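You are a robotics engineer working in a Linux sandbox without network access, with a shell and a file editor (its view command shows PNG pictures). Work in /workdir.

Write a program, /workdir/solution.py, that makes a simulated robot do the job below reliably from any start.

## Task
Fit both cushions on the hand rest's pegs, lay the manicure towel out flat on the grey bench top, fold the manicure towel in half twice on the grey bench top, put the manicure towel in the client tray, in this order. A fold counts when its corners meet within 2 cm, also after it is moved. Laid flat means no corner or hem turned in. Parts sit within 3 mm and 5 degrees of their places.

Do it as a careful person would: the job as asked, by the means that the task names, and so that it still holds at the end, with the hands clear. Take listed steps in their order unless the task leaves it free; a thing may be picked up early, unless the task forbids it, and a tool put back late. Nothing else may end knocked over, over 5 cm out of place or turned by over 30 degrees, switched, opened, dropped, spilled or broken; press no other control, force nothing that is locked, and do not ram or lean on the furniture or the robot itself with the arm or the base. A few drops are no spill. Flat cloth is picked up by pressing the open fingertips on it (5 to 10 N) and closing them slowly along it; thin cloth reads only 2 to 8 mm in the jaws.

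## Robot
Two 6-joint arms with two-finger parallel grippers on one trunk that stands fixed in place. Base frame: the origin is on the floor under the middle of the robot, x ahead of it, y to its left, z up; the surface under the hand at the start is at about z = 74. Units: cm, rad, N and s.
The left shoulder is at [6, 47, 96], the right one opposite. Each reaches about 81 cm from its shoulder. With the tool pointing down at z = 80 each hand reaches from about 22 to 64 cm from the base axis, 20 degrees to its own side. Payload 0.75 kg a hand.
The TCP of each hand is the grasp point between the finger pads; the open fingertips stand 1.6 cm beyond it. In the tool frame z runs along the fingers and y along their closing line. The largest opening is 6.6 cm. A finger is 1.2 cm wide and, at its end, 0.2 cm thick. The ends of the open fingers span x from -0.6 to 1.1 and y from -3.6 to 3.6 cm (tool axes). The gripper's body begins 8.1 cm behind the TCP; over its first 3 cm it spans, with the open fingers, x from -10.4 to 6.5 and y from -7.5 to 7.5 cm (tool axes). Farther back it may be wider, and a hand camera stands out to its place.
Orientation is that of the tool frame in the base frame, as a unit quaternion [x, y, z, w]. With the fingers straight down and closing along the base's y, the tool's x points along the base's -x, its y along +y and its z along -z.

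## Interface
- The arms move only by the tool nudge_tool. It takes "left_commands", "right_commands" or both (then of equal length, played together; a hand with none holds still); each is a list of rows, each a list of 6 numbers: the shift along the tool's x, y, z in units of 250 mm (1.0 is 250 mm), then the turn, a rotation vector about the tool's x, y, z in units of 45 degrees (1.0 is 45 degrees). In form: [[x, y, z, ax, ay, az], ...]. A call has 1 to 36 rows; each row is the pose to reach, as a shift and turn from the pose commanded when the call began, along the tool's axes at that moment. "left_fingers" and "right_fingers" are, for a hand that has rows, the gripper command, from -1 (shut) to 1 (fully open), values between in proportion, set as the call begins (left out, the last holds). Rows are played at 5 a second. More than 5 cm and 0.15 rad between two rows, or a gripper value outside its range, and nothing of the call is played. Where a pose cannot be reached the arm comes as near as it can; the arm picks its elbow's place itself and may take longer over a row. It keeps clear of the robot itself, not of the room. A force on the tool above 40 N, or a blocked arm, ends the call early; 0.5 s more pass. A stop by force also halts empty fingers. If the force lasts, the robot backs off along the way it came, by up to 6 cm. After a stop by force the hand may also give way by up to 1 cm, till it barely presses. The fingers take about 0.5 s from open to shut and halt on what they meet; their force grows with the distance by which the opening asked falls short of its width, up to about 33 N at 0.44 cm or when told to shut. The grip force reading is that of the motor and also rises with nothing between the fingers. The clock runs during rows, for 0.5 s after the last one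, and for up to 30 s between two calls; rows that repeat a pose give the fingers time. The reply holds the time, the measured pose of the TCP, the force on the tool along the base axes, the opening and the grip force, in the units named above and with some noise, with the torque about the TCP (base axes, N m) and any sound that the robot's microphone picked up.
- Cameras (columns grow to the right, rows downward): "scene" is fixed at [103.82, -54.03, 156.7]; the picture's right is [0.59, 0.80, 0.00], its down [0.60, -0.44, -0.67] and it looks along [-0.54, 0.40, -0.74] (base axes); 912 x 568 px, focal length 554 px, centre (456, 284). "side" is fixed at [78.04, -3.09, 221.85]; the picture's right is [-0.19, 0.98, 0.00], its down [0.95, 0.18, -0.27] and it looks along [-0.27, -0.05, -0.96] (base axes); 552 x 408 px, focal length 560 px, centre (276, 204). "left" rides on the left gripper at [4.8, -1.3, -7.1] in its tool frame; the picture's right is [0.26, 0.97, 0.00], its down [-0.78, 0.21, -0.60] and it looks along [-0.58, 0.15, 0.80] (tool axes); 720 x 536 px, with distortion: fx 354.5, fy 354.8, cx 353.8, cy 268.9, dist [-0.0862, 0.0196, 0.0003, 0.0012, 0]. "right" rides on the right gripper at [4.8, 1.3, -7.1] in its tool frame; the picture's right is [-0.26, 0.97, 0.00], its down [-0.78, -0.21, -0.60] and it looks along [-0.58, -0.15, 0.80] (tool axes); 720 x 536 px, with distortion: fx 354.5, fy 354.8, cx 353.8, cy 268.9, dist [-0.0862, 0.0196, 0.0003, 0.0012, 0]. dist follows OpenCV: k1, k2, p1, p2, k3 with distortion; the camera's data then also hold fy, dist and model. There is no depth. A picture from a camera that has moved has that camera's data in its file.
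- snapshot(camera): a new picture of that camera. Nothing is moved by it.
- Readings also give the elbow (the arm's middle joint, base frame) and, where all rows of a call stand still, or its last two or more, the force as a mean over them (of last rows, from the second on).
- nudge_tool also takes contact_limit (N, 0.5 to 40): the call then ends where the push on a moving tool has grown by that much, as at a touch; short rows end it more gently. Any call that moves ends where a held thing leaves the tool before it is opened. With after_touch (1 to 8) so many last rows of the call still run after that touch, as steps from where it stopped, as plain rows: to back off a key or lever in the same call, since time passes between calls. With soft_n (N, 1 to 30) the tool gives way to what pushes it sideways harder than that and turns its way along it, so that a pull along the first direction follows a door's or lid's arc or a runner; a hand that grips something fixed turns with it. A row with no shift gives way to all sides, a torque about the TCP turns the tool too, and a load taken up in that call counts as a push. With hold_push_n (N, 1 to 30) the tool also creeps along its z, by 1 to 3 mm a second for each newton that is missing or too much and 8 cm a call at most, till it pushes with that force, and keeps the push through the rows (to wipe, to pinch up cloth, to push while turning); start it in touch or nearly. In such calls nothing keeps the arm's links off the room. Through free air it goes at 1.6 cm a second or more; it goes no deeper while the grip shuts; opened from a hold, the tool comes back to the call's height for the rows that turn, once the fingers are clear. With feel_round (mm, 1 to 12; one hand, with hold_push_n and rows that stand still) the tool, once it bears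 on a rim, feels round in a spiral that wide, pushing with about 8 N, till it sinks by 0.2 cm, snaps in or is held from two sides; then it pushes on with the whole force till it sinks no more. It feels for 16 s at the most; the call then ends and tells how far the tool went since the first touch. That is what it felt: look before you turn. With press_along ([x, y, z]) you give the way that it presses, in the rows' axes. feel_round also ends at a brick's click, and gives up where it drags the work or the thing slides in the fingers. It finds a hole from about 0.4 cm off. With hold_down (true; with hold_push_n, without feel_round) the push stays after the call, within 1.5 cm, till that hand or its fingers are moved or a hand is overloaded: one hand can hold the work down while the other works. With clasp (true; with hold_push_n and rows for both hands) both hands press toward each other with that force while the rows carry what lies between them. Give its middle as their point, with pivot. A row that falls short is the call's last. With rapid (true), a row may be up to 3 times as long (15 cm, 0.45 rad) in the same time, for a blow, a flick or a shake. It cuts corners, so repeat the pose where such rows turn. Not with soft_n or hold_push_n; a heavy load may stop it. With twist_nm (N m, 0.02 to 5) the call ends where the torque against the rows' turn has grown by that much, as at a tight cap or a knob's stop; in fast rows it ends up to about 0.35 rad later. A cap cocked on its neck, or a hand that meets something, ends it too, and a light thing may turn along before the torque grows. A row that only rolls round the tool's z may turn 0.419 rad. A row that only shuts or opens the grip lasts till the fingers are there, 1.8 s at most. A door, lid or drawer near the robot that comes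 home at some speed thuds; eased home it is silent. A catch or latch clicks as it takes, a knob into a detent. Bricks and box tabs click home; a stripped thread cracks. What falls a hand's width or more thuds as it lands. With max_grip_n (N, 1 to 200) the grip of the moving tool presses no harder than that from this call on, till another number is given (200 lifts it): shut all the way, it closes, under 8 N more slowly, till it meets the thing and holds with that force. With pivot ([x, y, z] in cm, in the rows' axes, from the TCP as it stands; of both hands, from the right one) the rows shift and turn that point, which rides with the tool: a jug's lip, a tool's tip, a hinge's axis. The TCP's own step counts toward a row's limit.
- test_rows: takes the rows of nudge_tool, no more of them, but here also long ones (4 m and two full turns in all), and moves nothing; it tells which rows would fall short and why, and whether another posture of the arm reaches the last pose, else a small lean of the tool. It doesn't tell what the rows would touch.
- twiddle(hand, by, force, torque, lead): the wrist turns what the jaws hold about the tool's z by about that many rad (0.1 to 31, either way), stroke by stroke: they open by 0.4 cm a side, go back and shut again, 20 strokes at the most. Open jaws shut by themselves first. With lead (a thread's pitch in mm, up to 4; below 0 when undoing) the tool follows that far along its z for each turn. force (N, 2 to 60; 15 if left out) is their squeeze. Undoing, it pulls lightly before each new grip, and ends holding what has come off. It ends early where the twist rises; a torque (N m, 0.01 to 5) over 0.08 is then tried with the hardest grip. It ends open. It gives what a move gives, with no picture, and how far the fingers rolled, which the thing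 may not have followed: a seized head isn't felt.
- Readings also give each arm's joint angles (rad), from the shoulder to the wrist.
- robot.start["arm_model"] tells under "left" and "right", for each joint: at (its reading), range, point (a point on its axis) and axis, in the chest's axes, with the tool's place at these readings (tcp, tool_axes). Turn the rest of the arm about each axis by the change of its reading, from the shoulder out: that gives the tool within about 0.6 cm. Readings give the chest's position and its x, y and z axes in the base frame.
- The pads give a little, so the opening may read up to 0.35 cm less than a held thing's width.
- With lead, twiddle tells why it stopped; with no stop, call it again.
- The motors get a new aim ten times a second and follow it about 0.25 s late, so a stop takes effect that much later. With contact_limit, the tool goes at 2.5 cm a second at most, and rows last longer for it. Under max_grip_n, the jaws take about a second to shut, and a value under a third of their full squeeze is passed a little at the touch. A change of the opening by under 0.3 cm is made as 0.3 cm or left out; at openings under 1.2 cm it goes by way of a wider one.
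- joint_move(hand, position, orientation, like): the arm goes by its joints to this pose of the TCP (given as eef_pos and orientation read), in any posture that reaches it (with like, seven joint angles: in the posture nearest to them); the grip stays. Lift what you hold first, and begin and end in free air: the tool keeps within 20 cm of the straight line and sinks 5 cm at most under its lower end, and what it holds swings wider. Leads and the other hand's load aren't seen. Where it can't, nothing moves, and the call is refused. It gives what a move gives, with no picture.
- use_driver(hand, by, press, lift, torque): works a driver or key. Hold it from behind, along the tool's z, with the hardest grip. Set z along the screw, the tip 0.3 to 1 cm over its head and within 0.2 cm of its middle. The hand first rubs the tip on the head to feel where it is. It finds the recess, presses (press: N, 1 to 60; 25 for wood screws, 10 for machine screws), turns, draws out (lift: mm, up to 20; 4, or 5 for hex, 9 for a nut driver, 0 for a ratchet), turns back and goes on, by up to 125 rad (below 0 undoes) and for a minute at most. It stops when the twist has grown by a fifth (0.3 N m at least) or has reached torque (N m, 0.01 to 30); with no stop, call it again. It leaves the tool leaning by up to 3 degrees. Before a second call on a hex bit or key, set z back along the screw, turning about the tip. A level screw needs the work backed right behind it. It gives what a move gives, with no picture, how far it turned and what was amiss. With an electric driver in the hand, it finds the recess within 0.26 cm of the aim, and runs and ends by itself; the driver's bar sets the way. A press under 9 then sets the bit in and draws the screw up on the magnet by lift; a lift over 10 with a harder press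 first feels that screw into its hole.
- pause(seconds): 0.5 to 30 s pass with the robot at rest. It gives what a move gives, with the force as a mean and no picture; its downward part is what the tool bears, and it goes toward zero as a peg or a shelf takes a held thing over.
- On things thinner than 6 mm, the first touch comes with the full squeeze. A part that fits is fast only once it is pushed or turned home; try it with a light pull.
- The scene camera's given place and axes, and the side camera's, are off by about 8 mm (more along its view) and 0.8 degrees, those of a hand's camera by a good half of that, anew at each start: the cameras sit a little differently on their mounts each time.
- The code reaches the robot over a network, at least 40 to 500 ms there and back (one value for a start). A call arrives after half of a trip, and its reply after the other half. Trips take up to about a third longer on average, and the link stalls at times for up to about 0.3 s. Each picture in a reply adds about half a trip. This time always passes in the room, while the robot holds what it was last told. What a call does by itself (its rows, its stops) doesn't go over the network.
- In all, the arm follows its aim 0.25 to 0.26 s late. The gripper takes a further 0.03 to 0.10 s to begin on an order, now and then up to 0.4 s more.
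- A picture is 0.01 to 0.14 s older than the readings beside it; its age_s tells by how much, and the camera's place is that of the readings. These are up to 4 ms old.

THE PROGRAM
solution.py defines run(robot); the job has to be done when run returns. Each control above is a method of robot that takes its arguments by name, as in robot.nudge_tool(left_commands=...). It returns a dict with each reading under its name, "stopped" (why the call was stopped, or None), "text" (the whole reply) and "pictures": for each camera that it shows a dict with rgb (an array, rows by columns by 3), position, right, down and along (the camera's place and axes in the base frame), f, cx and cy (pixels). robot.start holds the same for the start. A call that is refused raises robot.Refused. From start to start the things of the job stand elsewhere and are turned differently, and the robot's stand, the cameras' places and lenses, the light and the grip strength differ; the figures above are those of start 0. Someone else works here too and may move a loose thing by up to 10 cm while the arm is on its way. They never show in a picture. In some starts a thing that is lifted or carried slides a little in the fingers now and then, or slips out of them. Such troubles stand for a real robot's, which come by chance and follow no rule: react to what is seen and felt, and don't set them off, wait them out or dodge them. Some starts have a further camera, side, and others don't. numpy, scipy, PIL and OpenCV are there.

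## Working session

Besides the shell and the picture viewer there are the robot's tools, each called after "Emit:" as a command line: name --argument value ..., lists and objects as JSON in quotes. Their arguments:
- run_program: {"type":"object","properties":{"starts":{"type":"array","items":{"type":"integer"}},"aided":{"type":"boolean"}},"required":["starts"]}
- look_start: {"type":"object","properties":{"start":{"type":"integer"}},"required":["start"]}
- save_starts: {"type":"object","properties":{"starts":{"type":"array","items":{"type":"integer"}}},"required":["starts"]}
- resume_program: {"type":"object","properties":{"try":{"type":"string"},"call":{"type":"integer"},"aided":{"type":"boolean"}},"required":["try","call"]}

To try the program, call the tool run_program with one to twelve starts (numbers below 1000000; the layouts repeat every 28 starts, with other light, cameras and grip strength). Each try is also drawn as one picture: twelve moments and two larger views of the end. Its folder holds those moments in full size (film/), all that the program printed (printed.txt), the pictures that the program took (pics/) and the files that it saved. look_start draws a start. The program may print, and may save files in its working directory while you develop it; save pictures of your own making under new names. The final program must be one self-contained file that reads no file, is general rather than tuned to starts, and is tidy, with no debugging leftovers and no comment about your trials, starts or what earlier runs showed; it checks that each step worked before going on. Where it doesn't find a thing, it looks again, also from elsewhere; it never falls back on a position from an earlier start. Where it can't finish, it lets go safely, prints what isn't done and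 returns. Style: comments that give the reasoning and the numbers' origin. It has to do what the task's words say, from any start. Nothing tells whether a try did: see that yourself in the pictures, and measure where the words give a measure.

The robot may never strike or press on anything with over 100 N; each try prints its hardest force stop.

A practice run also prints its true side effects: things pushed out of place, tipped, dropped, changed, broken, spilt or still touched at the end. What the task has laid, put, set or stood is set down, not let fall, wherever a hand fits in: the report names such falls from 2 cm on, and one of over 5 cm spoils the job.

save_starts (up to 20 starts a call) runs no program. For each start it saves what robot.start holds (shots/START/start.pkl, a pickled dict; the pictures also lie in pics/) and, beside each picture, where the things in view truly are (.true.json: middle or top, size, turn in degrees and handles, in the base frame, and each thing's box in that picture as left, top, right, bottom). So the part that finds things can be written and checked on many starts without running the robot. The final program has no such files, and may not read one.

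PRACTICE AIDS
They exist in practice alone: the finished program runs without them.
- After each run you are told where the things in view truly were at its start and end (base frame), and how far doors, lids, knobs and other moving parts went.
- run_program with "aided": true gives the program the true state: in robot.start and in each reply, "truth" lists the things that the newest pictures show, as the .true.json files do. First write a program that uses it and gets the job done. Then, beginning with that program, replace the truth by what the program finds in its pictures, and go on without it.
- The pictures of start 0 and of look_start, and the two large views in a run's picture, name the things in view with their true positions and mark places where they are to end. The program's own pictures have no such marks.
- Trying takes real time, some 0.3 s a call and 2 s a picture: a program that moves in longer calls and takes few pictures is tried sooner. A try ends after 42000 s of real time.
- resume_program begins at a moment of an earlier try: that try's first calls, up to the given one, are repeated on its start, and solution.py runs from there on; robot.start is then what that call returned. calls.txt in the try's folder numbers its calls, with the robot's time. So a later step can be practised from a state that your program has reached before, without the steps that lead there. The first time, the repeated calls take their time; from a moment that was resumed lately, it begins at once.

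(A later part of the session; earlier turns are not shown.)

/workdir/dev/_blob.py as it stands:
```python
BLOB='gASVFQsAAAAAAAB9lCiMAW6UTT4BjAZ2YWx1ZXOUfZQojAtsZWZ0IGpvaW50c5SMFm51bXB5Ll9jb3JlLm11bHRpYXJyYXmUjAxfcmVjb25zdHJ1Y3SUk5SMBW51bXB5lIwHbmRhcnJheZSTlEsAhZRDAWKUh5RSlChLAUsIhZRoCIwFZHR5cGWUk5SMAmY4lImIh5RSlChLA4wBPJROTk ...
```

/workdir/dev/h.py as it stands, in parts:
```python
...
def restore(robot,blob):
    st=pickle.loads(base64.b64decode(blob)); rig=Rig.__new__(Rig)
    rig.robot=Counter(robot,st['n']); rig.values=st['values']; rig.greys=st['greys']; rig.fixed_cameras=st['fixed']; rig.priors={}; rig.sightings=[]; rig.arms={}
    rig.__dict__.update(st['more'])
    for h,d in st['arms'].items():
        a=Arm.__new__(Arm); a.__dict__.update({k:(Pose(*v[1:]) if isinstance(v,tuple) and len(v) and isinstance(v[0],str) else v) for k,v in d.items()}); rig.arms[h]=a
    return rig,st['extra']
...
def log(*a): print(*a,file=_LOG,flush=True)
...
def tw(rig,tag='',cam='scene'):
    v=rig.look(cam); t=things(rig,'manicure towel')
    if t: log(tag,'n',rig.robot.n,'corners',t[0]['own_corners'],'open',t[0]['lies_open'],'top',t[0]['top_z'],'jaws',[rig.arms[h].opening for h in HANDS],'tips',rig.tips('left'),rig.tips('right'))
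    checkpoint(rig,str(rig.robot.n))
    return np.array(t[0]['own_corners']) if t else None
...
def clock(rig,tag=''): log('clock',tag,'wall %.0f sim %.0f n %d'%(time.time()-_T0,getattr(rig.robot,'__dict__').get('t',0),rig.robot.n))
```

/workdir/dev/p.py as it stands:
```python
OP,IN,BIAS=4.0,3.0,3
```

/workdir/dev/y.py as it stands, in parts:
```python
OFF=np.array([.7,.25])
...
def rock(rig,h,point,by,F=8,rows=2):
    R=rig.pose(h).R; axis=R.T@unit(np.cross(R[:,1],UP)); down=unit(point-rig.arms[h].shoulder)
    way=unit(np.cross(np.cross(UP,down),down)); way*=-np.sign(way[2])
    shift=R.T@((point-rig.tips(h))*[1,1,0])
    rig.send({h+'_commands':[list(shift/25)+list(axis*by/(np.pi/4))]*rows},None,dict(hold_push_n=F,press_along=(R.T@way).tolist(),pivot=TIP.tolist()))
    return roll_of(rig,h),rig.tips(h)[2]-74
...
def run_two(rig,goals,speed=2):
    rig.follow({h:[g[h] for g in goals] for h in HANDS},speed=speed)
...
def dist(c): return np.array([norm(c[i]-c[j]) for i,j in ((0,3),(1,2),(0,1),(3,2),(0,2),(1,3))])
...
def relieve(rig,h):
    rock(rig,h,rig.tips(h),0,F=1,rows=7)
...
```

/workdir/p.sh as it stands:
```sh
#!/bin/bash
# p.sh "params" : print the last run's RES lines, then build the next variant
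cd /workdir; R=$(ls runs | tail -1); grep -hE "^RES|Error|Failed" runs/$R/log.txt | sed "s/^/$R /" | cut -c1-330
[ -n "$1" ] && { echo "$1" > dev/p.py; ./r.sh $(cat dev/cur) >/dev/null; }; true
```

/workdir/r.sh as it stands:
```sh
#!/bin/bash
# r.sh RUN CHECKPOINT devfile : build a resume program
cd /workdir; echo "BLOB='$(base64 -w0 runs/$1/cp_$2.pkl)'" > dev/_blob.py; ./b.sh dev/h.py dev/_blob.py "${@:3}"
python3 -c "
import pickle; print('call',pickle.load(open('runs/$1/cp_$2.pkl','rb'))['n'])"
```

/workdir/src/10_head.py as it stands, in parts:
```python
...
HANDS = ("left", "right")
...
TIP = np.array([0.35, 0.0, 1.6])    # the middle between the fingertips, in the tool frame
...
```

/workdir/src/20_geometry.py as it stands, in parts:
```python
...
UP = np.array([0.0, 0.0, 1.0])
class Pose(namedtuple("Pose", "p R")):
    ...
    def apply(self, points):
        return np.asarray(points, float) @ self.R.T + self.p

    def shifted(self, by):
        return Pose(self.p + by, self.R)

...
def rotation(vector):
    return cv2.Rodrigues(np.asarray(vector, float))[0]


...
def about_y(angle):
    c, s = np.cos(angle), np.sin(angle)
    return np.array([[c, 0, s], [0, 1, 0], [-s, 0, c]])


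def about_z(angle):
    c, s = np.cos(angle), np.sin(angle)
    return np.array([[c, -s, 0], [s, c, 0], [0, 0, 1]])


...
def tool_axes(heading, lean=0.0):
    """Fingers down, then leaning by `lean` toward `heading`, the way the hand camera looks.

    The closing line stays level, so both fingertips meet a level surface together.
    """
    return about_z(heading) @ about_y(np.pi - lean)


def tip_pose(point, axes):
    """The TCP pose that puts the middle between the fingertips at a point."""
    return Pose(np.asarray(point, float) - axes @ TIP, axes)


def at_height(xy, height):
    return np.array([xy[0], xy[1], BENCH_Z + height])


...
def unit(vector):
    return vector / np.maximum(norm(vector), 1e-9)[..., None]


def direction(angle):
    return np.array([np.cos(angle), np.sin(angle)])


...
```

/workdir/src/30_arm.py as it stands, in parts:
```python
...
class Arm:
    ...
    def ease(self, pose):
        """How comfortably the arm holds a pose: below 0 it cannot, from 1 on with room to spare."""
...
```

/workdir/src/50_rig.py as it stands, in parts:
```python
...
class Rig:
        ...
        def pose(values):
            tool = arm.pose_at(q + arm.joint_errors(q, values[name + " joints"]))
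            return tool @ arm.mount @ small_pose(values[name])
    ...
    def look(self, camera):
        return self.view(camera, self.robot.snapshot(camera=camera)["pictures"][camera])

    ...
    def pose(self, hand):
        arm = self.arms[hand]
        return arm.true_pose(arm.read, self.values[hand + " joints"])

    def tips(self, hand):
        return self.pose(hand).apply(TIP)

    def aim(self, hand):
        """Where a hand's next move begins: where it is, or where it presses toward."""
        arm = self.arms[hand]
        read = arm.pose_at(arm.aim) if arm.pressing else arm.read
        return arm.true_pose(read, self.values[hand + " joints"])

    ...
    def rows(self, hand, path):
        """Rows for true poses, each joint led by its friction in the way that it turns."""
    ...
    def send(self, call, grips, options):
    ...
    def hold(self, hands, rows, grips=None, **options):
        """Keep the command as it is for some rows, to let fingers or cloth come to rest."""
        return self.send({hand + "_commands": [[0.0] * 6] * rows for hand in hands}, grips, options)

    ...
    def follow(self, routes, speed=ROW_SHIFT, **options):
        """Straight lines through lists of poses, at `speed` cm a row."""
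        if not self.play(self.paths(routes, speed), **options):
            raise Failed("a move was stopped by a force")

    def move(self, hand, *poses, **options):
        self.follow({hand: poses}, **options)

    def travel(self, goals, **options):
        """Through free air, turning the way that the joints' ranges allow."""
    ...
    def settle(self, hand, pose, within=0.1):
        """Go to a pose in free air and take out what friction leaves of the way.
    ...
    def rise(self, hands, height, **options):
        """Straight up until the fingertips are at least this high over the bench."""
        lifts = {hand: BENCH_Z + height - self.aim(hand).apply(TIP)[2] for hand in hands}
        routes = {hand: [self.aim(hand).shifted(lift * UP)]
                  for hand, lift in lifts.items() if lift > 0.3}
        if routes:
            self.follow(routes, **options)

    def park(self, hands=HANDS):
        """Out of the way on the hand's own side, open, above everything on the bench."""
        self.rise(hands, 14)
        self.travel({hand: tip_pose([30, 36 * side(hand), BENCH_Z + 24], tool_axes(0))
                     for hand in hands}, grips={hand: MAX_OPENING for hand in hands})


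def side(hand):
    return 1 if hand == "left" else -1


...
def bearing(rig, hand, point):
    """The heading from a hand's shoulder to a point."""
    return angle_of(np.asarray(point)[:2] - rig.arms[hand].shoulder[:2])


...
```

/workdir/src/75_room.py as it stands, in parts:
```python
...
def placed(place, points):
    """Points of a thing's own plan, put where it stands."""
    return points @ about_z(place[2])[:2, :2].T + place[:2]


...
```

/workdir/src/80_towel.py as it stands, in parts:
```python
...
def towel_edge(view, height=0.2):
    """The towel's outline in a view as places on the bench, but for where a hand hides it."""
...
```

```bash
cd /workdir && cat src/40_vision.py src/75_room.py; sed -n 1,70p src/20_geometry.py
```

```text
# ---------------------------------------------------------------- pictures

# A colour's excess over grey as a weighted sum of red, green and blue.  It is linear, so
# its half-way point across a blurred edge is the edge itself.
TINTS = {"cushion": (-0.6, 1.0, -0.4), "brass": (0.5, 0.5, -1.0), "towel": (0.4, -1.0, 0.6)}
DARK = 58       # fingers and deep shadows stay under this brightness; the bench is over 100
WORK_AREA = grid(np.arange(36, 70), np.arange(-60, 40), [BENCH_Z])  # mostly bare bench


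def camera_pose(picture):
    axes = np.array([picture["right"], picture["down"], picture["along"]]).T
    return Pose(np.array(picture["position"], float), Rotation.from_matrix(axes).as_matrix())


class View:
    """One picture with its lens, its pose and its colours balanced on the grey bench."""

    def __init__(self, camera, picture, grey=None):
        self.camera = camera
        self.given = self.pose = camera_pose(picture)
        self.focal = np.array([picture["f"], picture.get("fy", picture["f"])])
        self.centre = np.array([picture["cx"], picture["cy"]])
        self.dist = np.array(picture.get("dist", np.zeros(5)), float)
        rgb = np.asarray(picture["rgb"], np.float32)
        self.size = np.array(rgb.shape[1::-1])
        self.grey = self.bench_colour(rgb) if grey is None else grey
        self.rgb = rgb / self.grey
        smooth = cv2.GaussianBlur(self.rgb, (0, 0), 1.0)
        self.brightness = smooth.mean(-1)
        # Log ratios to green do not change with shade; the 6 calms the noise in the dark.
        logs = np.log(smooth + 6)
        self.red, self.blue = logs[..., 0] - logs[..., 1], logs[..., 2] - logs[..., 1]
        self.fingers = np.zeros(self.brightness.shape, np.uint8)

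    def mark_fingers(self, tool, opening):
        """Note where the camera's own fingers show, with a margin."""
        for sign in (-1, 1):
            finger = np.r_[grid([-0.3, 1.0], [-0.1, 0.3], [1.7]), grid([-2.5, 2.3], [0.2, 3.0], [-4.5])]
            pixels = self.pixels(tool.apply((finger + [0, opening / 2, 0]) * [1, sign, 1]))[0]
            cv2.fillConvexPoly(self.fingers, cv2.convexHull(pixels.astype(np.int32)), 1)

    def bench_colour(self, rgb):
        pixels, seen = self.pixels(WORK_AREA)
        u, v = pixels[seen].round().astype(int).T
        colours = cv2.GaussianBlur(rgb, (0, 0), 1.5)[v, u]
        colours = colours[colours.mean(1) > DARK]
        if len(colours) < 100:
            return np.ones(3, np.float32)
        return np.median(colours / colours.mean(1, keepdims=True), 0)

    def distort(self, ideal):
        k1, k2, p1, p2, k3 = self.dist
        x, y = ideal[..., 0], ideal[..., 1]
        r2 = np.minimum(x * x + y * y, 4)
        gain = 1 + r2 * (k1 + r2 * (k2 + r2 * k3))
        return np.stack([x * gain + 2 * p1 * x * y + p2 * (r2 + 2 * x * x),
                         y * gain + p1 * (r2 + 2 * y * y) + 2 * p2 * x * y], -1)

    def ideal(self, pixels):
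        """Pixels as x/z and y/z of their rays, free of distortion."""
        seen = (np.asarray(pixels, float) - self.centre) / self.focal
        ideal = seen.copy()
        for _ in range(8):
            ideal += seen - self.distort(ideal)
        return ideal

    def pixels(self, points):
        """Where points show, and whether that is inside the picture."""
        local = self.pose.inverse().apply(points)
        pixels = self.distort(local[..., :2] / np.maximum(local[..., 2:], 1e-3))
        pixels = pixels * self.focal + self.centre
        return pixels, (local[..., 2] > 0) & ((pixels >= 1) & (pixels < self.size - 2)).all(-1)

    def rays(self, pixels):
        ideal = self.ideal(pixels)
        return np.concatenate([ideal, np.ones_like(ideal[..., :1])], -1) @ self.pose.R.T

    def on_plane(self, pixels, height):
        """x and y of what pixels show, if it lies at a height over the bench."""
        rays = self.rays(pixels)
        drop = (BENCH_Z + height - self.pose.p[2]) / np.minimum(rays[..., 2:], -1e-3)
        return (self.pose.p + rays * drop)[..., :2]

    def mask(self, kind):
        """Pixels of one material; the bounds lie about half way from grey to its colour.

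        As (red, blue) the towel is near (0.2, 0.33), a cushion (-0.29, -0.18), brass
        (0.25, -0.72) and the wooden floor (0.16, -0.26).
        """
        if kind == "towel":
            found = (self.red + self.blue > 0.22) & (self.blue > 0.1)
            found &= (self.fingers == 0) | (self.brightness > DARK)     # the fingers mirror it
        elif kind == "cushion":
            found = (self.red < -0.08) & (self.blue < -0.03) & (self.red + self.blue < -0.16)
            found &= self.red < 0.6 * self.blue
        else:
            found = self.blue + 0.6 * self.red < -0.27
        return cv2.morphologyEx(found.astype(np.uint8), cv2.MORPH_OPEN, np.ones((3, 3), np.uint8))

    def contours(self, kind):
        found = cv2.findContours(self.mask(kind), cv2.RETR_EXTERNAL, cv2.CHAIN_APPROX_NONE)[0]
        return [c[:, 0].astype(float) for c in found if len(c) >= 30]

    def outline(self, kind, contour):
        """A contour moved onto the colour edge, and which of its points are true edges.

        Points next to a finger, a deep shadow or the picture's border are not.
        """
        tint = cv2.GaussianBlur(self.rgb @ np.float32(TINTS[kind]), (0, 0), 0.7)
        points, outward = snap_to_edge(contour, tint)
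        true = sample(self.brightness, points + 5 * outward) > DARK
        return points, true & ((contour > 4) & (contour < self.size - 5)).all(1)

    def edge_points(self, kind, contours, hiding=None):
        """Up to about 200 true edge points of some contours, in ideal coordinates.

        Points next to a material that may be hiding this one are left out.
        """
        outlines = [self.outline(kind, contour) for contour in contours]
        points = np.concatenate([np.zeros((0, 2))] + [p[true] for p, true in outlines])
        if hiding:
            points = points[sample(cv2.dilate(self.mask(hiding), np.ones((17, 17))), points) == 0]
        return self.ideal(points[::1 + len(points) // 200])


def sample(image, pixels):
    return map_coordinates(image, [pixels[..., 1], pixels[..., 0]], order=1, mode="nearest")


def snap_to_edge(contour, image):
    """Contour points moved to where the image falls off outward, and that outward direction."""
    points = gaussian_filter1d(contour, 1.5, axis=0, mode="wrap")
    along = unit(np.roll(points, -2, 0) - np.roll(points, 2, 0))
    outward = np.c_[-along[:, 1], along[:, 0]]
    steps = np.arange(-5, 5.1, 0.5)
    middles = (steps[1:] + steps[:-1]) / 2
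    profile = sample(image, points[:, None] + steps[:, None] * outward[:, None])
    fall = np.maximum(-np.diff(profile), 0) * np.exp(-(middles / 4) ** 2)
    fall = np.maximum(fall - 0.4 * fall.max(1, keepdims=True), 0)
    offset = (fall * middles).sum(1) / (fall.sum(1) + 1e-9)
    return points + offset[:, None] * outward, outward


def fingertip_shape():
    """The last 3.6 cm of both open fingers in the tool frame, as fitted to their outline."""
    return [np.r_[grid([-0.14, 0.86], side * (MAX_OPENING / 2 + np.array([0, 0.18])), [1.6]),
                  grid([-1.37, 1.58], side * (MAX_OPENING / 2 + np.array([0.33, 1.72])), [-2.0])]
            for side in (-1, 1)]


def rest_shape():
    """Plate and legs as boxes; the legs stand 3 mm lower than the plate, on 1 mm of felt."""
    length, width = REST_HALF
    legs = [grid([end * (length - 0.55), end * length], [-width, width], [0.1, PLATE_TOP - 0.3])
            for end in (-1, 1)]
    return [grid([-length, length], [-2.66, 2.66], [PLATE_TOP - 0.45, PLATE_TOP])] + legs


def cushion_shape():
    """A box with rounded corners and a domed top, as fitted to its outline."""
    half, height, corner, top, foot = np.array([4.27, 2.56]), 3.86, 0.92, 1.44, 0.26
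    quarter = np.linspace(0, np.pi / 2, 5)
    rings = [(top * (1 - np.cos(a)), height - top * (1 - np.sin(a))) for a in quarter]
    rings += [(0, foot), (foot, 0)]
    points = [np.r_[sign * (half - corner + (corner - inset) * direction(a)), z]
              for inset, z in rings for a in quarter for sign in grid([-1, 1], [-1, 1])]
    return [np.array(points)]


FINGERTIP_SHAPE, REST_SHAPE, CUSHION_SHAPE = fingertip_shape(), rest_shape(), cushion_shape()


def outline_misfit(shape, in_camera, points, scale):
    """Distances, in hand-camera pixels, of edge points from the outline of convex parts."""
    distances = []
    for part in shape:
        local = in_camera.apply(part)
        distances.append(hull_distance(local[:, :2] / np.maximum(local[:, 2:], 0.5), points))
    distances = 355 * np.array(distances)
    if scale > 2:
        return distances.min(0)
    # Close to the fit any part's edge will do: a leg's face can mirror the bench and vanish.
    return distances[np.abs(distances).argmin(0), np.arange(len(points))]


# ---------------------------------------------------------------- the tray and the free space

def rectangle(half, count):
    """Points along the four sides of a rectangle, short of its corners, and their outward normals."""
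    normals = np.array([[1.0, 0], [0, 1], [-1, 0], [0, -1]])[:, None]
    along = np.linspace(-0.8, 0.8, count)[:, None] * normals[..., ::-1]
    return (normals + along) * half, normals + 0 * along


def placed(place, points):
    """Points of a thing's own plan, put where it stands."""
    return points @ about_z(place[2])[:2, :2].T + place[:2]


def unplaced(place, points):
    return (points - place[:2]) @ about_z(place[2])[:2, :2]


def light_at(view, points, height):
    """The log brightness at places over the bench; nan where they are hidden or out of view."""
    heights = np.full(points.shape[:-1] + (1,), BENCH_Z + height)
    pixels, seen = view.pixels(np.concatenate([points, heights], -1))
    light = sample(view.brightness, pixels)
    return np.where(seen & (light > DARK), np.log(light + 1), np.nan)


def spot_tray(view):
    """The place where a rectangle of the tray's size is brighter inside on all sides, or None."""
    low, high = SEARCH_AREA[0] - 20, SEARCH_AREA[1] + 20
    xs, ys = np.arange(low[0], high[0], 0.5), np.arange(low[1], high[1], 0.5)
    light = light_at(view, grid(xs, ys).reshape(len(xs), len(ys), 2), TRAY_RIM / 2)
    middles = grid(*[np.arange(a, b) for a, b in zip(*SEARCH_AREA)])
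    rim, outward = rectangle(TRAY_HALF, 7)
    best = (0.3, None)  # the tray's inside is some 40 % brighter than the bench
    for yaw in np.radians(np.arange(0, 180, 6)):
        cells = [2 * (middles[:, None, None] + placed([0, 0, yaw], rim + by * outward) - low) + 0.5
                 for by in (-2.2, 1.5)]
        inside, outside = (light[tuple(np.moveaxis(c.astype(int), -1, 0))] for c in cells)
        sides = np.nan_to_num(np.clip(inside - outside, -0.4, 0.4)).mean(-1)
        scores = sides.mean(-1) + sides.min(-1)
        if scores.max() > best[0]:
            best = (scores.max(), np.r_[middles[scores.argmax()], yaw])
    return best[1]


def measure_tray(view, place):
    """The tray's place by its rim, seen from over it; None if the rim is not near `place`."""
    rim, outward = (a.reshape(-1, 2) for a in rectangle(TRAY_HALF, 25))
    values = {"tray": np.array(place)}
    for reach in (3.0, 1.2, 0.8):
        steps = np.arange(-reach, reach, 0.1)
        points = placed(values["tray"], rim[:, None] + steps[:, None] * outward[:, None])
        light = light_at(view, points, TRAY_RIM)
        fall = np.nan_to_num(light[:, :-4] - light[:, 4:])
        edge = points[np.arange(len(rim)), fall.argmax(1) + 2][fall.max(1) > 0.15]
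        if len(edge) < 35:
            return None

        def misfit(values, scale):
            return box_distance(unplaced(values["tray"], edge), TRAY_HALF)
        robust_fit([(["tray"], misfit)], values, {"tray": (place, PLACE_PRIOR)}, (reach / 2, 0.2))
    log("tray", values["tray"], len(edge), np.percentile(np.abs(misfit(values, 1)), [50, 75]))  # DEBUG
    return values["tray"] if np.median(np.abs(misfit(values, 1))) < 0.4 else None


def find_tray(rig):
    """Spot the tray, then measure it with the right hand's camera."""
    for view in views_from_anywhere(rig):
        place = spot_tray(view)
        if place is None:
            continue
        middle = at_height(place, 0)
        rig.rise(["right"], 14)
        poses = (rig.gaze("right", middle + np.r_[ahead * direction(heading), 0], heading, lean, 40)
                 for ahead, lean in ((8, -0.25), (8, -0.1), (4, 0.05), (0, 0.2))
                 for heading in [bearing(rig, "right", middle)])
        pose = max(poses, key=lambda pose: min(rig.arms["right"].ease(pose), 0.5) - (pose.p[0] < 22))
        rig.travel({"right": pose}, grips={"right": MAX_OPENING})
        close = rig.look("right")
        for guess in (spot_tray(close), place):
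            measured = None if guess is None else measure_tray(close, guess)
            if measured is not None:
                return measured
    raise Failed("the tray is not to be seen")


def find_bench_edge(rig):
    """x of the bench's near edge: where the floor, or the robot, gives way to plain grey."""
    xs, ys = np.arange(8, 50, 0.25), np.arange(-30, 31, 2)
    for view in views_from_anywhere(rig):
        pixels, seen = view.pixels(grid(xs, ys, [BENCH_Z]))
        red, blue, light = (sample(a, pixels) for a in (view.red, view.blue, view.brightness))
        grey = seen & (np.abs(red) < 0.06) & (np.abs(blue) < 0.09) & (light > DARK)
        grey &= light > 0.65 * np.median(light[grey]) if grey.any() else False
        grey, seen = (a.reshape(len(xs), len(ys)) for a in (grey, seen))
        step = np.where(grey, 1, -1.0 * seen).mean(1)
        rise = np.correlate(step, np.repeat([-1, 1], 12) / 24, "valid")
        if rise.max() > 0.35:
            return xs[rise.argmax() + 12]
    raise Failed("the bench's edge is not to be seen")


def slide_tray(rig, tray, by):
    """Take the tray by the middle of its left wall and slide it to the right."""
    rim, outward = (a[:, 1] for a in rectangle(TRAY_HALF, 3))
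    wall = np.argmax(placed([0, 0, tray[2]], outward)[:, 1])
    across = angle_of(placed([0, 0, tray[2]], outward[wall]))
    point = at_height(placed(tray, rim[wall] - 0.3 * outward[wall]), TRAY_FLOOR + 0.7)
    pose = level_pose(rig, "right", point, across - np.pi / 2, 0.0)
    rig.travel({"right": pose.shifted(5 * UP)}, grips={"right": 4.5})
    rig.settle("right", pose.shifted(2 * UP), 0.25)
    rig.move("right", pose, speed=1.0)
    rig.grip("right", 0, max_grip_n=15)
    rig.move("right", pose.shifted([0, -by, 0]), speed=0.8)
    rig.grip("right", 4.5)
    rig.rise(["right"], 14)


# ---------------------------------------------------------------- geometry

UP = np.array([0.0, 0.0, 1.0])


class Pose(namedtuple("Pose", "p R")):
    """A place and a rotation matrix."""

    def __matmul__(self, other):
        return Pose(self.p + self.R @ other.p, self.R @ other.R)

    def inverse(self):
        return Pose(-self.R.T @ self.p, self.R.T)

    def apply(self, points):
        return np.asarray(points, float) @ self.R.T + self.p

    def shifted(self, by):
        return Pose(self.p + by, self.R)

    def towards(self, other, share):
        turn = rotvec(self.R.T @ other.R)
        return Pose(self.p + share * (other.p - self.p), self.R @ rotation(share * turn))


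def rotation(vector):
    return cv2.Rodrigues(np.asarray(vector, float))[0]


def rotvec(matrix):
    return Rotation.from_matrix(matrix).as_rotvec()


def about_y(angle):
    c, s = np.cos(angle), np.sin(angle)
    return np.array([[c, 0, s], [0, 1, 0], [-s, 0, c]])


def about_z(angle):
    c, s = np.cos(angle), np.sin(angle)
    return np.array([[c, -s, 0], [s, c, 0], [0, 0, 1]])


def small_pose(six):
    """The pose given by a shift and a rotation vector."""
    return Pose(np.asarray(six[:3], float), rotation(six[3:]))


def flat_pose(place, z=BENCH_Z):
    """The pose of a thing that stands at (x, y, yaw)."""
    return Pose(np.array([place[0], place[1], z]), about_z(place[2]))


def tool_axes(heading, lean=0.0):
    """Fingers down, then leaning by `lean` toward `heading`, the way the hand camera looks.

    The closing line stays level, so both fingertips meet a level surface together.
    """
    return about_z(heading) @ about_y(np.pi - lean)


def tip_pose(point, axes):
    """The TCP pose that puts the middle between the fingertips at a point."""
    return Pose(np.asarray(point, float) - axes @ TIP, axes)


def at_height(xy, height):
    return np.array([xy[0], xy[1], BENCH_Z + height])
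```

```bash
cd /workdir && cat > dev/z.py <<'E'
def own(rig,tag):
    k=tw(rig,tag); return k+np.r_[OFF,0]
def tilted(rig,h,point,axes):
    arm,outward=rig.arms[h],bearing(rig,h,point)
    poses=[tip_pose(point,about_z(outward)@about_y(-t)@about_z(-outward)@axes) for t in np.radians(sorted(np.arange(-30,90,3),key=abs))]
    return next((p for p in poses if arm.ease(p)>0.4),max(poses,key=arm.ease))
def down(rig,h,pose,F=8):
    pt=pose.apply(TIP)
    rig.move(h,pose.shifted(1.5*UP),speed=1.5); rig.settle(h,pose.shifted(1.5*UP),0.2); rig.move(h,pose.shifted(0.3*UP),speed=0.6)
    r,z=rock(rig,h,pt,0,F,rows=5); k=0
    want=np.arcsin(pose.R[2,1])
    while abs(r-want)>.012 and k<2: r,z=rock(rig,h,pt,1.3*(want-r),F); k+=1
    log('  down',h,rig.tips(h)-pt,np.degrees(r),k)
def rx(a): return rotation([np.radians(a),0,0])
def square_corner(points,guess,outs):
    outs=np.array(outs,float); c=np.array(guess,float)
    for reach in (3,1.5,.8):
        for i in (0,1):
            a,b=(points-c)@outs[i],(points-c)@outs[1-i]
            on=(abs(a)<reach)&(b<-.8-reach/3)&(b>-3-reach)
            if on.sum()>5: c=c+np.median(a[on])*outs[i]
            elif reach<1: log('no edge',i)
    return c
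def shut_shift(rig,shifts,soft=12):
    call={h+'_commands':rig.rows(h,[rig.aim(h).shifted(np.array(s)*f) for f in (.35,.6,.85,1,1)]) for h,s in shifts.items()}
    rig.send(call,{h:0 for h in shifts},dict(max_grip_n=soft)); rig.hold(list(shifts),1,{h:0 for h in shifts},max_grip_n=33)
E
cat > dev/t18.py <<'E'
def side_shut(rig,hands,by):
    call={h+'_commands':[list(rig.pose(h).R.T@np.array(by)*f/25)+[0,0,0] for f in (.35,.6,.85,1,1)] for h in hands}
    rig.send(call,{h:0 for h in hands},dict(max_grip_n=12)); rig.hold(hands,1,{h:0 for h in hands},max_grip_n=33)
@guarded
def run(robot):
    rig,_=restore(robot,BLOB); clock(rig)
    rig.follow({h:[rig.pose(h).shifted([0,18,0.2])] for h in HANDS},speed=2)
    rig.hold(HANDS,2,{h:2.5 for h in HANDS}); rig.rise(HANDS,9); k=own(rig,'fold 1')
    st=k[[1,2],:2].mean(0); C={'right':st,'left':st-[13.4,0]}; S={'right':1,'left':-1}
    R={'right':tool_axes(0,0),'left':tool_axes(np.pi,-np.radians(12))}
    rig.travel({'right':tip_pose(at_height(st+[1,1],6),R['right']),'left':tip_pose(at_height(st+[-13,18],10),R['left'])},grips={h:6.6 for h in HANDS},max_grip_n=33)
    C['right']=square_corner(towel_edge(rig.look('right'),.3),C['right'],[[0,-1],[1,0]])
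    rig.move('left',tip_pose(at_height(C['left']+[-1,1],6),R['left']))
    C['left']=square_corner(towel_edge(rig.look('left'),.4),C['left'],[[0,-1],[-1,0]]); log('corners',C,k[[1,2]])
    Q={h:C[h]+[-S[h]*(1.4 if h=='right' else 1.7),OP/2-OUT] for h in HANDS}
    P={h:tip_pose(at_height(Q[h],0),rx(BIAS)@R[h]) for h in HANDS}
    rig.follow({h:[P[h].shifted(2*UP)] for h in HANDS},grips={h:OP for h in HANDS},speed=1.5)
    for h in HANDS: down(rig,h,P[h],7); rig.look(h)
    side_shut(rig,HANDS,[0,SHIFT,0]); own(rig,'pinched')
    for h in HANDS: relieve(rig,h); rig.look(h)
    clock(rig)
    X={h:rig.tips(h)[0] for h in HANDS}; y0=rig.tips('right')[1]; DY={h:rig.tips(h)[1]-y0 for h in HANDS}
    def B(dx,y,hh,tilt):
        out={}
        for h in HANDS:
            poses=[tip_pose(at_height((X[h]+dx,y+DY[h]*max(0,1-hh/20)*(tilt==0)),hh),rx(-t)@R[h]) for t in sorted(np.arange(-66,70,3),key=lambda t:abs(t-tilt))]
            out[h]=next((p for p in poses if rig.arms[h].ease(p)>0.3),max(poses,key=rig.arms[h].ease))
        return out
    yL=-3
    run_two(rig,[B(0,y0,3,0),B(0,y0-2,8,10)],1.5); k=own(rig,'lifted'); rig.look('right'); rig.look('left'); log(k[[1,2]]-rig.tips('right'))
    if dist(k)[1]>4 or min(rig.arms[h].opening for h in HANDS)<.1: return
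    run_two(rig,[B(0,yL-9,20,25),B(0,yL-14,29,35)],2.5); k=own(rig,'high'); rig.look('right')
    yL=np.clip(k[[0,3],1].mean(),-6,4)
    run_two(rig,[B(0,yL-19.3,17.5,35)],2); k=own(rig,'half'); rig.look('right')
    run_two(rig,[B(0,yL-11,9.5,15),B(0,yL-6,6,5)],2); k=own(rig,'near'); rig.look('right'); rig.look('left')
    free=k[[0,3]].mean(0); held=k[[1,2]].mean(0)-rig.tips('right'); ell=np.clip(np.hypot(held[1],held[2]),1,3); dx=np.clip(free[0]-held[0]-X['right'],-4,4); y=np.clip(free[1],-8,6)-ell; log('ell',ell,dx,y)
    G=B(dx,y,1.0,20); log('tilt',np.degrees([np.arcsin(-G[h].R[1,2]) for h in HANDS]))
    run_two(rig,[B(dx,y-.5,3,20),G],1); k=own(rig,'over'); rig.look('right'); rig.look('left'); log(dist(k))
    P={h:rig.pose(h) for h in HANDS}
    rig.follow({h:[P[h].shifted([0,1.2,.3])] for h in HANDS},grips={h:2.6 for h in HANDS},speed=.6); k=own(rig,'open'); rig.look('right'); log(dist(k))
    rig.follow({h:[P[h].shifted([0,2,.6]),P[h].shifted([0,4.5,.6]),P[h].shifted([0,4.5,4])] for h in HANDS},speed=1); k=own(rig,'stroked'); rig.look('right'); rig.look('left')
    rig.follow({h:[P[h].shifted([0,6*side(h)+10*(h=='left'),12])] for h in HANDS})
    k=own(rig,'fold 2'); rig.look('right'); rig.look('side'); log('RES',dist(k)); clock(rig)
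    if dist(k).max()>3.5: return
    # tray
    rig.park(['left']); o=np.pi/4; A=tool_axes(o,np.radians(20)); c=k[:,:2].mean(0)
    rig.travel({'right':tilted(rig,'right',at_height(c+.5*direction(o),7),A)},grips={'right':6.6},max_grip_n=33)
    c=square_corner(towel_edge(rig.look('right'),.4),c,[[0,1],[1,0]]); log('corner',c); pr=c-2.7*direction(o)
    down(rig,'right',tilted(rig,'right',at_height(pr,0),A)); rig.look('right')
    side_shut(rig,['right'],[0,0,0]); relieve(rig,'right'); rig.look('right'); k=own(rig,'four')
    tray=np.array([45.9,-38.25,np.radians(6)]); end=placed(tray,np.array([10,-7.])+2.7*np.array([-.707,.707])); u=unit(end-tray[:2])
    pts=[(pr,4,45),(pr+[-2,-2],24,45),(end-21*u,27,-35),(end-17*u,20,-39),(end-8*u,10,-39),(end,1.6,-39)]
    for part in (pts[:2],pts[2:3],pts[3:]):
        rig.move('right',*[tilted(rig,'right',at_height(p,hh),tool_axes(np.radians(a),np.radians(20 if hh<5 and a>0 else 10 if hh<5 else 50 if hh>15 else 30))) for p,hh,a in part],speed=2); k=own(rig,'carry'); log(dist(k)); rig.look('side')
        if dist(k).max()>8: return
    rig.hold(['right'],3,{'right':1.6}); rig.move('right',rig.pose('right').shifted(3*UP),rig.pose('right').shifted(20*UP),speed=2)
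    k=own(rig,'tray'); log('RES',dist(k)); rig.look('right'); rig.look('side'); clock(rig)
E
echo "042_start5 318 dev/y.py dev/z.py dev/p.py dev/t18.py" > dev/cur; ./p.sh "OP,OUT,BIAS,SHIFT=3.2,.7,2,1.6"; python3 dev/mock.py 061_start5 2500 | cut -c1-150
```

```text
061_start5 RES [0.55 2.59 2.06 3.46 3.16 2.33]
061_start5 RES [ 0.45  3.31 25.59 27.12 27.29 25.44]
mock time 64
clock  wall 0 sim 0 n 318
fold 1 n 322 corners [[43.3, 32.3, 74.4], [44.5, -6.3, 74.1], [45.2, -6.5, 74.8], [43.7, 32.2, 74.6]] open 0.5 top 75.3 jaws [2.5, 2.5] tips [33.32 30
no edge 1
no edge 1
corners {'right': array([45.55, -4.92]), 'left': array([32.15, -5.13])} [[45.2  -6.05 74.1 ]
 [45.9  -6.25 74.8 ]]
  down left [ 0.01 -0.06 -1.29] -1.6027063834727127 1
  down right [-0.01 -0.03  1.91] 1.6965552676528397 1
pinched n 352 corners [[43.3, 32.3, 74.4], [44.5, -6.3, 74.1], [45.2, -6.5, 74.8], [43.7, 32.2, 74.6]] open 0.5 top 75.3 jaws [0.3, 0.3] tips [33.81 -
clock  wall 0 sim 44 n 356
lifted n 358 corners [[43.3, 32.3, 74.4], [44.5, -6.3, 74.1], [45.2, -6.5, 74.8], [43.7, 32.2, 74.6]] open 0.5 top 75.3 jaws [0.3, 0.3] tips [33.86 -4
[[ 0.94 -1.62 -8.13]
 [ 1.64 -1.82 -7.43]]
high n 362 corners [[43.3, 32.3, 74.4], [44.5, -6.3, 74.1], [45.2, -6.5, 74.8], [43.7, 32.2, 74.6]] open 0.5 top 75.3 jaws [0.3, 0.3] tips [ 33.87 -17
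half n 365 corners [[43.3, 32.3, 74.4], [44.5, -6.3, 74.1], [45.2, -6.5, 74.8], [43.7, 32.2, 74.6]] open 0.5 top 75.3 jaws [0.3, 0.3] tips [ 33.39 -15
near n 368 corners [[43.3, 32.3, 74.4], [44.5, -6.3, 74.1], [45.2, -6.5, 74.8], [43.7, 32.2, 74.6]] open 0.5 top 75.3 jaws [0.3, 0.3] tips [34.22 -2.1
ell 3.0 -1.2903174747908182 3.0
tilt [ 20.52 -24.  ]
over n 372 corners [[43.3, 32.3, 74.4], [44.5, -6.3, 74.1], [45.2, -6.5, 74.8], [43.7, 32.2, 74.6]] open 0.5 top 75.3 jaws [0.3, 0.3] tips [32.19  3.4
[ 0.46  1.01 38.62 38.73 38.85 38.51]
open n 376 corners [[43.3, 32.3, 74.4], [44.5, -6.3, 74.1], [45.2, -6.5, 74.8], [43.7, 32.2, 74.6]] open 0.5 top 75.3 jaws [2.6, 2.6] tips [32.54  4.0
[ 0.46  1.01 38.62 38.73 38.85 38.51]
stroked n 379 corners [[43.3, 32.3, 74.4], [44.5, -6.3, 74.1], [45.2, -6.5, 74.8], [43.7, 32.2, 74.6]] open 0.5 top 75.3 jaws [2.6, 2.6] tips [32.3   
fold 2 n 383 corners [[43.3, 32.3, 74.4], [44.5, -6.3, 74.1], [45.2, -6.5, 74.8], [43.7, 32.2, 74.6]] open 0.5 top 75.3 jaws [2.6, 2.6] tips [32.   19
RES [ 0.46  1.01 38.62 38.73 38.85 38.51]
clock  wall 1 sim 64 n 385
```

Emit:
resume_program --try "042_start5" --call 318 --aided true

```text
start 5: the program ran to its end; ended at 509 s after 29 calls; force stops 0; side effects: tw towel is still touched; picture: runs/062_start5/film.png
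truly, at the start (base frame, cm): cushion middle [39.5, 39.2, 75.8], turned 127.0 degrees; cushion middle [43.4, 11.7, 75.8], turned -27.0 degrees; manicure towel middle [51.1, -9.8, 76.1], its own corners [[51.1, 1.2, 74.1], [40.4, -8.0, 74.5], [57.4, -20.4, 74.1], [57.5, -4.6, 75.6]], 27% lying open; grey bench top top [58.0, -10.0, 74.0], turned -90.0 degrees; tray top [44.2, -34.8, 74.4], turned -88.0 degrees; hand rest middle [54.0, 24.5, 77.1], turned -90.0 degrees; client tray middle [44.2, -34.8, 75.1], turned -88.0 degrees
truly, at the end (base frame, cm): cushion middle [54.2, 28.9, 80.8], turned -90.0 degrees; cushion middle [54.2, 20.0, 80.8], turned -90.0 degrees; manicure towel middle [37.2, 10.6, 75.2], its own corners [[43.2, 30.1, 74.4], [41.0, -9.0, 74.1], [44.2, -6.1, 81.8], [43.6, 30.0, 74.6]], 48% lying open; grey bench top top [58.0, -10.0, 74.0], turned -90.0 degrees; tray top [45.2, -38.5, 74.4], turned -84.0 degrees; hand rest middle [54.2, 24.5, 77.1], turned -90.0 degrees; client tray middle [45.2, -38.5, 75.1], turned -84.0 degrees
```

```bash
cd /workdir && R=$(ls runs | tail -1) && cut -c1-210 runs/$R/log.txt; ./crop.sh $R 6
```

```text
clock  wall 1 sim 0 n 318
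fold 1 n 322 corners [[43.3, 32.3, 74.4], [44.5, -6.3, 74.1], [45.2, -6.5, 74.8], [43.7, 32.2, 74.6]] open 0.5 top 75.3 jaws [2.46, 2.53] tips [32.29 31.34 82.77] [32.09 -5.65 81.89]
corners {'right': array([45.3 , -6.87]), 'left': array([31.8 , -7.37])} [[45.2  -6.05 74.1 ]
 [45.9  -6.25 74.8 ]]
  down left [ 0.02 -0.12  0.55] -1.5073769862122373 0
  down right [-0.07 -0.13  0.42] 2.2774112397370665 1
pinched n 339 corners [[43.2, 32.3, 74.4], [44.1, -5.7, 74.1], [44.5, -4.1, 75.7], [43.6, 32.2, 74.6]] open 0.49 top 75.7 jaws [0.44, 0.4] tips [33.89 -5.05 74.6 ] [43.89 -4.57 74.46]
clock  wall 184 sim 506 n 343
lifted n 345 corners [[43.2, 30.1, 74.4], [41.0, -9.0, 74.1], [44.2, -6.1, 81.8], [43.6, 30.0, 74.6]] open 0.48 top 82.0 jaws [0.24, 0.24] tips [33.6  -6.53 81.24] [43.51 -6.79 80.63]
[[-1.81 -1.96 -6.53]
 [ 1.39  0.94  1.17]]
```

View /workdir/v/a.png

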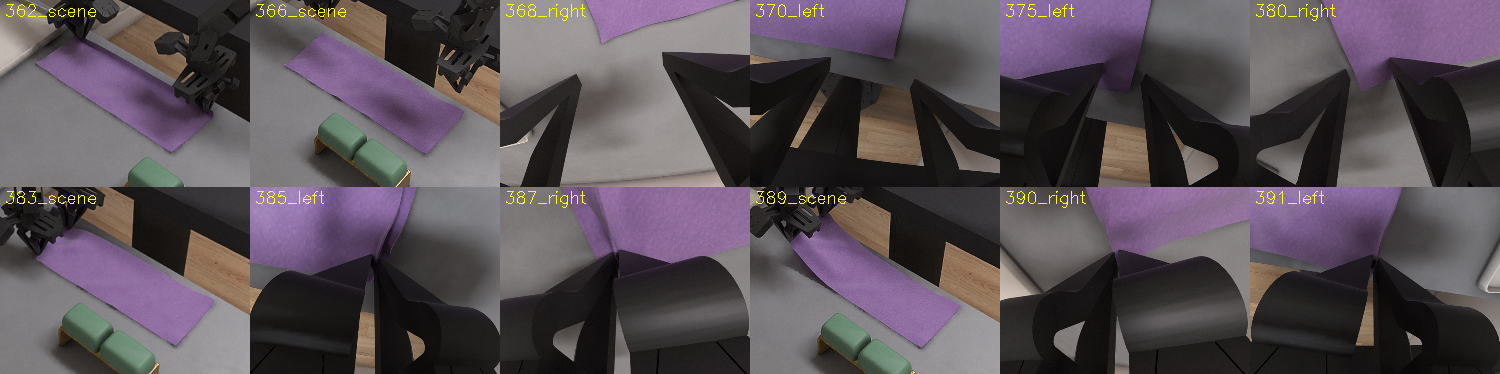

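```bash
cd /workdir && cat > dev/t19.py <<'E'
def close(rig,h):
    rig.hold([h],5,{h:0},max_grip_n=12); rig.hold([h],1,{h:0},max_grip_n=33)
@guarded
def run(robot):
    rig,_=restore(robot,BLOB); clock(rig)
    rig.follow({h:[rig.pose(h).shifted([0,18,0.2])] for h in HANDS},speed=2)
    rig.hold(HANDS,2,{h:2.5 for h in HANDS}); rig.rise(HANDS,9); k=own(rig,'fold 1')
    st=k[[1,2],:2].mean(0); C={'right':st,'left':st-[13.4,0]}
    R={'right':tool_axes(-np.pi/4,0),'left':tool_axes(np.pi,-np.radians(LL))}
    rig.travel({'right':tip_pose(at_height(st+[1,-1],6),R['right']),'left':tip_pose(at_height(st+[-13,18],10),R['left'])},grips={h:6.6 for h in HANDS},max_grip_n=33)
    C['right']=square_corner(towel_edge(rig.look('right'),.3),C['right'],[[0,-1],[1,0]])
    rig.move('left',tip_pose(at_height(C['left']+[-1,1],6),R['left']))
    C['left']=square_corner(towel_edge(rig.look('left'),.4),C['left'],[[0,-1],[-1,0]]); log('corners',C,k[[1,2]])
    E=np.r_[C['right']-k[[1,2],:2].max(0)*[1,0]-k[[1,2],:2].min(0)*[0,1],0]; log('E',E)
    Q={'right':C['right']+DEPTH*direction(3*np.pi/4),'left':C['left']+[1.7,OP/2-OUT]}
    P={h:tip_pose(at_height(Q[h],0),R[h]) for h in HANDS}
    rig.follow({h:[P[h].shifted(2*UP)] for h in HANDS},grips={'left':OP},speed=1.5)
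    down(rig,'left',P['left'],6); rig.look('left'); down(rig,'right',P['right'],7); rig.look('right')
    close(rig,'right'); own(rig,'squeezed'); rig.look('right'); rig.look('left')
    close(rig,'left'); own(rig,'pinched')
    for h in HANDS: relieve(rig,h); rig.look(h)
    clock(rig)
    X={h:rig.tips(h)[0] for h in HANDS}; X['left']+=.5; y0=rig.tips('right')[1]
    def B(dx,y,hh,tilt,yaw=0):
        out={}
        for h in HANDS:
            pt=at_height((X[h]+dx,y-(h=='left')*DYL*yaw/90),hh)
            if h=='right': out[h]=tilted(rig,h,pt,about_z(np.radians(yaw))@R[h]); continue
            poses=[tip_pose(pt,rx(-t)@R[h]) for t in sorted(np.arange(-66,75,3),key=lambda t:abs(t-tilt))]
            out[h]=next((p for p in poses if rig.arms[h].ease(p)>0.3),max(poses,key=rig.arms[h].ease))
        return out
    yL=-4
    run_two(rig,[B(0,y0,3,0),B(0,y0-2,8,10)],1.5); k=own(rig,'lifted')+E; rig.look('right'); rig.look('left'); log(k[[1,2]]-rig.tips('right'))
    if dist(k)[1]>4 or min(rig.arms[h].opening for h in HANDS)<.1: return
    run_two(rig,[B(0,yL-7,20,25),B(0,yL-11,31.5,35)],2.5); k=own(rig,'high')+E; rig.look('right')
    yL=np.clip(k[[0,3],1].mean(),-8,4)
    run_two(rig,[B(0,yL-17,18,35)],2); k=own(rig,'half')+E; rig.look('right'); rig.look('left')
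    free=k[[0,3]].mean(0); dx=np.clip(free[0]-BACK-X['right'],-4,4); y=np.clip(free[1],-9,6)-BACK; log('goal',dx,y)
    run_two(rig,[B(dx/2,yL-11,10,15,45),B(dx,y-3,5,15,90)],2); k=own(rig,'near'); rig.look('right'); rig.look('left')
    G=B(dx,y,1.3,20,90); log('tilt',np.degrees([np.arccos(-G[h].R[2,2]) for h in HANDS]))
    run_two(rig,[B(dx,y-.5,2.5,20,90),G],1); k=own(rig,'over'); rig.look('right'); rig.look('left'); log(dist(k))
    P={h:rig.pose(h) for h in HANDS}
    rig.follow({'left':[P['left'].shifted([0,1.2,.3])],'right':[P['right'].shifted([0,0,.3])]},grips={h:2.6 for h in HANDS},speed=.6); k=own(rig,'open'); rig.look('right'); log(dist(k))
    rig.follow({'left':[P['left'].shifted(s) for s in ([0,2,.4],[0,4.5,.4],[0,4.5,4])],'right':[P['right'].shifted(s) for s in ([.3,.3,1],[1,1,2],[1,1,5])]},speed=1); k=own(rig,'stroked'); rig.look('right'); rig.look('left')
    rig.follow({'left':[P['left'].shifted([0,18,12])],'right':[P['right'].shifted([0,-6,12])]})
    k=own(rig,'fold 2')+E; rig.look('right'); rig.look('side'); log('RES',dist(k)); clock(rig)
    if dist(k).max()>3.5: return
    # tray
    rig.park(['left']); o=np.pi/4; A=tool_axes(o,np.radians(10)); c=k[:,:2].mean(0)
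    rig.travel({'right':tilted(rig,'right',at_height(c+.5*direction(o),7),A)},grips={'right':6.6},max_grip_n=33)
    c=square_corner(towel_edge(rig.look('right'),.4),c,[[0,1],[1,0]]); log('corner',c); pr=c-2.8*direction(o)
    down(rig,'right',tilted(rig,'right',at_height(pr,0),A)); rig.look('right')
    close(rig,'right'); relieve(rig,'right'); rig.look('right'); k=own(rig,'four')
    tray=np.array([45.9,-38.25,np.radians(6)]); end=placed(tray,np.array([10,-7.])+2.7*np.array([-.707,.707])); u=unit(end-tray[:2])
    pts=[(pr,4,45),(pr+[-2,-2],24,45),(end-21*u,27,-35),(end-17*u,20,-39),(end-8*u,10,-39),(end,1.6,-39)]
    for part in (pts[:2],pts[2:3],pts[3:]):
        rig.move('right',*[tilted(rig,'right',at_height(p,hh),tool_axes(np.radians(a),np.radians(10 if hh<5 else 50 if hh>15 else 30))) for p,hh,a in part],speed=2); k=own(rig,'carry'); log(dist(k)); rig.look('side')
        if dist(k).max()>8: return
    rig.hold(['right'],3,{'right':1.6}); rig.move('right',rig.pose('right').shifted(3*UP),rig.pose('right').shifted(20*UP),speed=2)
    k=own(rig,'tray'); log('RES',dist(k)); rig.look('right'); rig.look('side'); clock(rig)
E
echo "042_start5 318 dev/y.py dev/z.py dev/p.py dev/t19.py" > dev/cur; ./p.sh "OP,OUT,LL,DEPTH,BACK,DYL=3.2,.2,22,2.4,2.1,.7"; python3 dev/mock.py 061_start5 1500 | cut -c1-150
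```

```text
mock time 69
5   0.43 -9.73]
 [ 1.2   0.23 -9.03]]
high n 367 corners [[43.3, 32.3, 74.4], [44.5, -6.3, 74.1], [45.2, -6.5, 74.8], [43.7, 32.2, 74.6]] open 0.5 top 75.3 jaws [0.3, 0.3] tips [ 34.35 -15
half n 370 corners [[43.3, 32.3, 74.4], [44.5, -6.3, 74.1], [45.2, -6.5, 74.8], [43.7, 32.2, 74.6]] open 0.5 top 75.3 jaws [0.3, 0.3] tips [ 34.3  -12
goal -2.140123832562523 3.9
near n 374 corners [[43.3, 32.3, 74.4], [44.5, -6.3, 74.1], [45.2, -6.5, 74.8], [43.7, 32.2, 74.6]] open 0.5 top 75.3 jaws [0.3, 0.3] tips [32.37 -0.2
tilt [28.14 18.  ]
over n 378 corners [[43.3, 32.3, 74.4], [44.5, -6.3, 74.1], [45.2, -6.5, 74.8], [43.7, 32.2, 74.6]] open 0.5 top 75.3 jaws [0.3, 0.3] tips [31.81  3.5
[ 0.46  1.01 38.62 38.73 38.85 38.51]
open n 382 corners [[43.3, 32.3, 74.4], [44.5, -6.3, 74.1], [45.2, -6.5, 74.8], [43.7, 32.2, 74.6]] open 0.5 top 75.3 jaws [2.6, 2.6] tips [32.17  4.4
[ 0.46  1.01 38.62 38.73 38.85 38.51]
stroked n 385 corners [[43.3, 32.3, 74.4], [44.5, -6.3, 74.1], [45.2, -6.5, 74.8], [43.7, 32.2, 74.6]] open 0.5 top 75.3 jaws [2.6, 2.6] tips [31.91  
fold 2 n 389 corners [[43.3, 32.3, 74.4], [44.5, -6.3, 74.1], [45.2, -6.5, 74.8], [43.7, 32.2, 74.6]] open 0.5 top 75.3 jaws [2.6, 2.6] tips [31.7  21
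RES [ 0.46  1.01 38.62 38.73 38.85 38.51]
clock  wall 1 sim 69 n 391
```

Emit:
resume_program --try "042_start5" --call 318 --aided true

```text
start 5: the program ran to its end; ended at 535 s after 51 calls; force stops 0; side effects: tw towel is still touched; picture: runs/063_start5/film.png
truly, at the start (base frame, cm): cushion middle [39.5, 39.2, 75.8], turned 127.0 degrees; cushion middle [43.4, 11.7, 75.8], turned -27.0 degrees; manicure towel middle [51.1, -9.8, 76.1], its own corners [[51.1, 1.2, 74.1], [40.4, -8.0, 74.5], [57.4, -20.4, 74.1], [57.5, -4.6, 75.6]], 27% lying open; grey bench top top [58.0, -10.0, 74.0], turned -90.0 degrees; tray top [44.2, -34.8, 74.4], turned -88.0 degrees; hand rest middle [54.0, 24.5, 77.1], turned -90.0 degrees; client tray middle [44.2, -34.8, 75.1], turned -88.0 degrees
truly, at the end (base frame, cm): cushion middle [54.2, 28.9, 80.8], turned -90.0 degrees; cushion middle [54.2, 20.0, 80.8], turned -90.0 degrees; manicure towel middle [42.8, -12.7, 75.0], its own corners [[51.7, -5.6, 74.5], [48.2, -7.8, 75.5], [48.5, -7.2, 77.9], [52.0, -6.1, 74.5]], 25% lying open; grey bench top top [58.0, -10.0, 74.0], turned -90.0 degrees; tray top [45.2, -38.5, 74.4], turned -84.0 degrees; client tray middle [45.2, -38.5, 75.1], turned -84.0 degrees; hand rest middle [54.2, 24.5, 77.1], turned -90.0 degrees
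   [329] left hand out of reach, approached as far as the arm can
   [330] left hand out of reach, approached as far as the arm can
   [332] left hand out of reach, approached as far as the arm can
   [333] left hand out of reach, approached as far as the arm can
   [335] left hand out of reach, approached as far as the arm can
   [336] left hand out of reach, approached as far as the arm can
   [369] STOP stopped in row 8 (left hand): the held thing left the tool; the commanded pose is now the measured one
EXC Failed('a move was stopped by a force')
```

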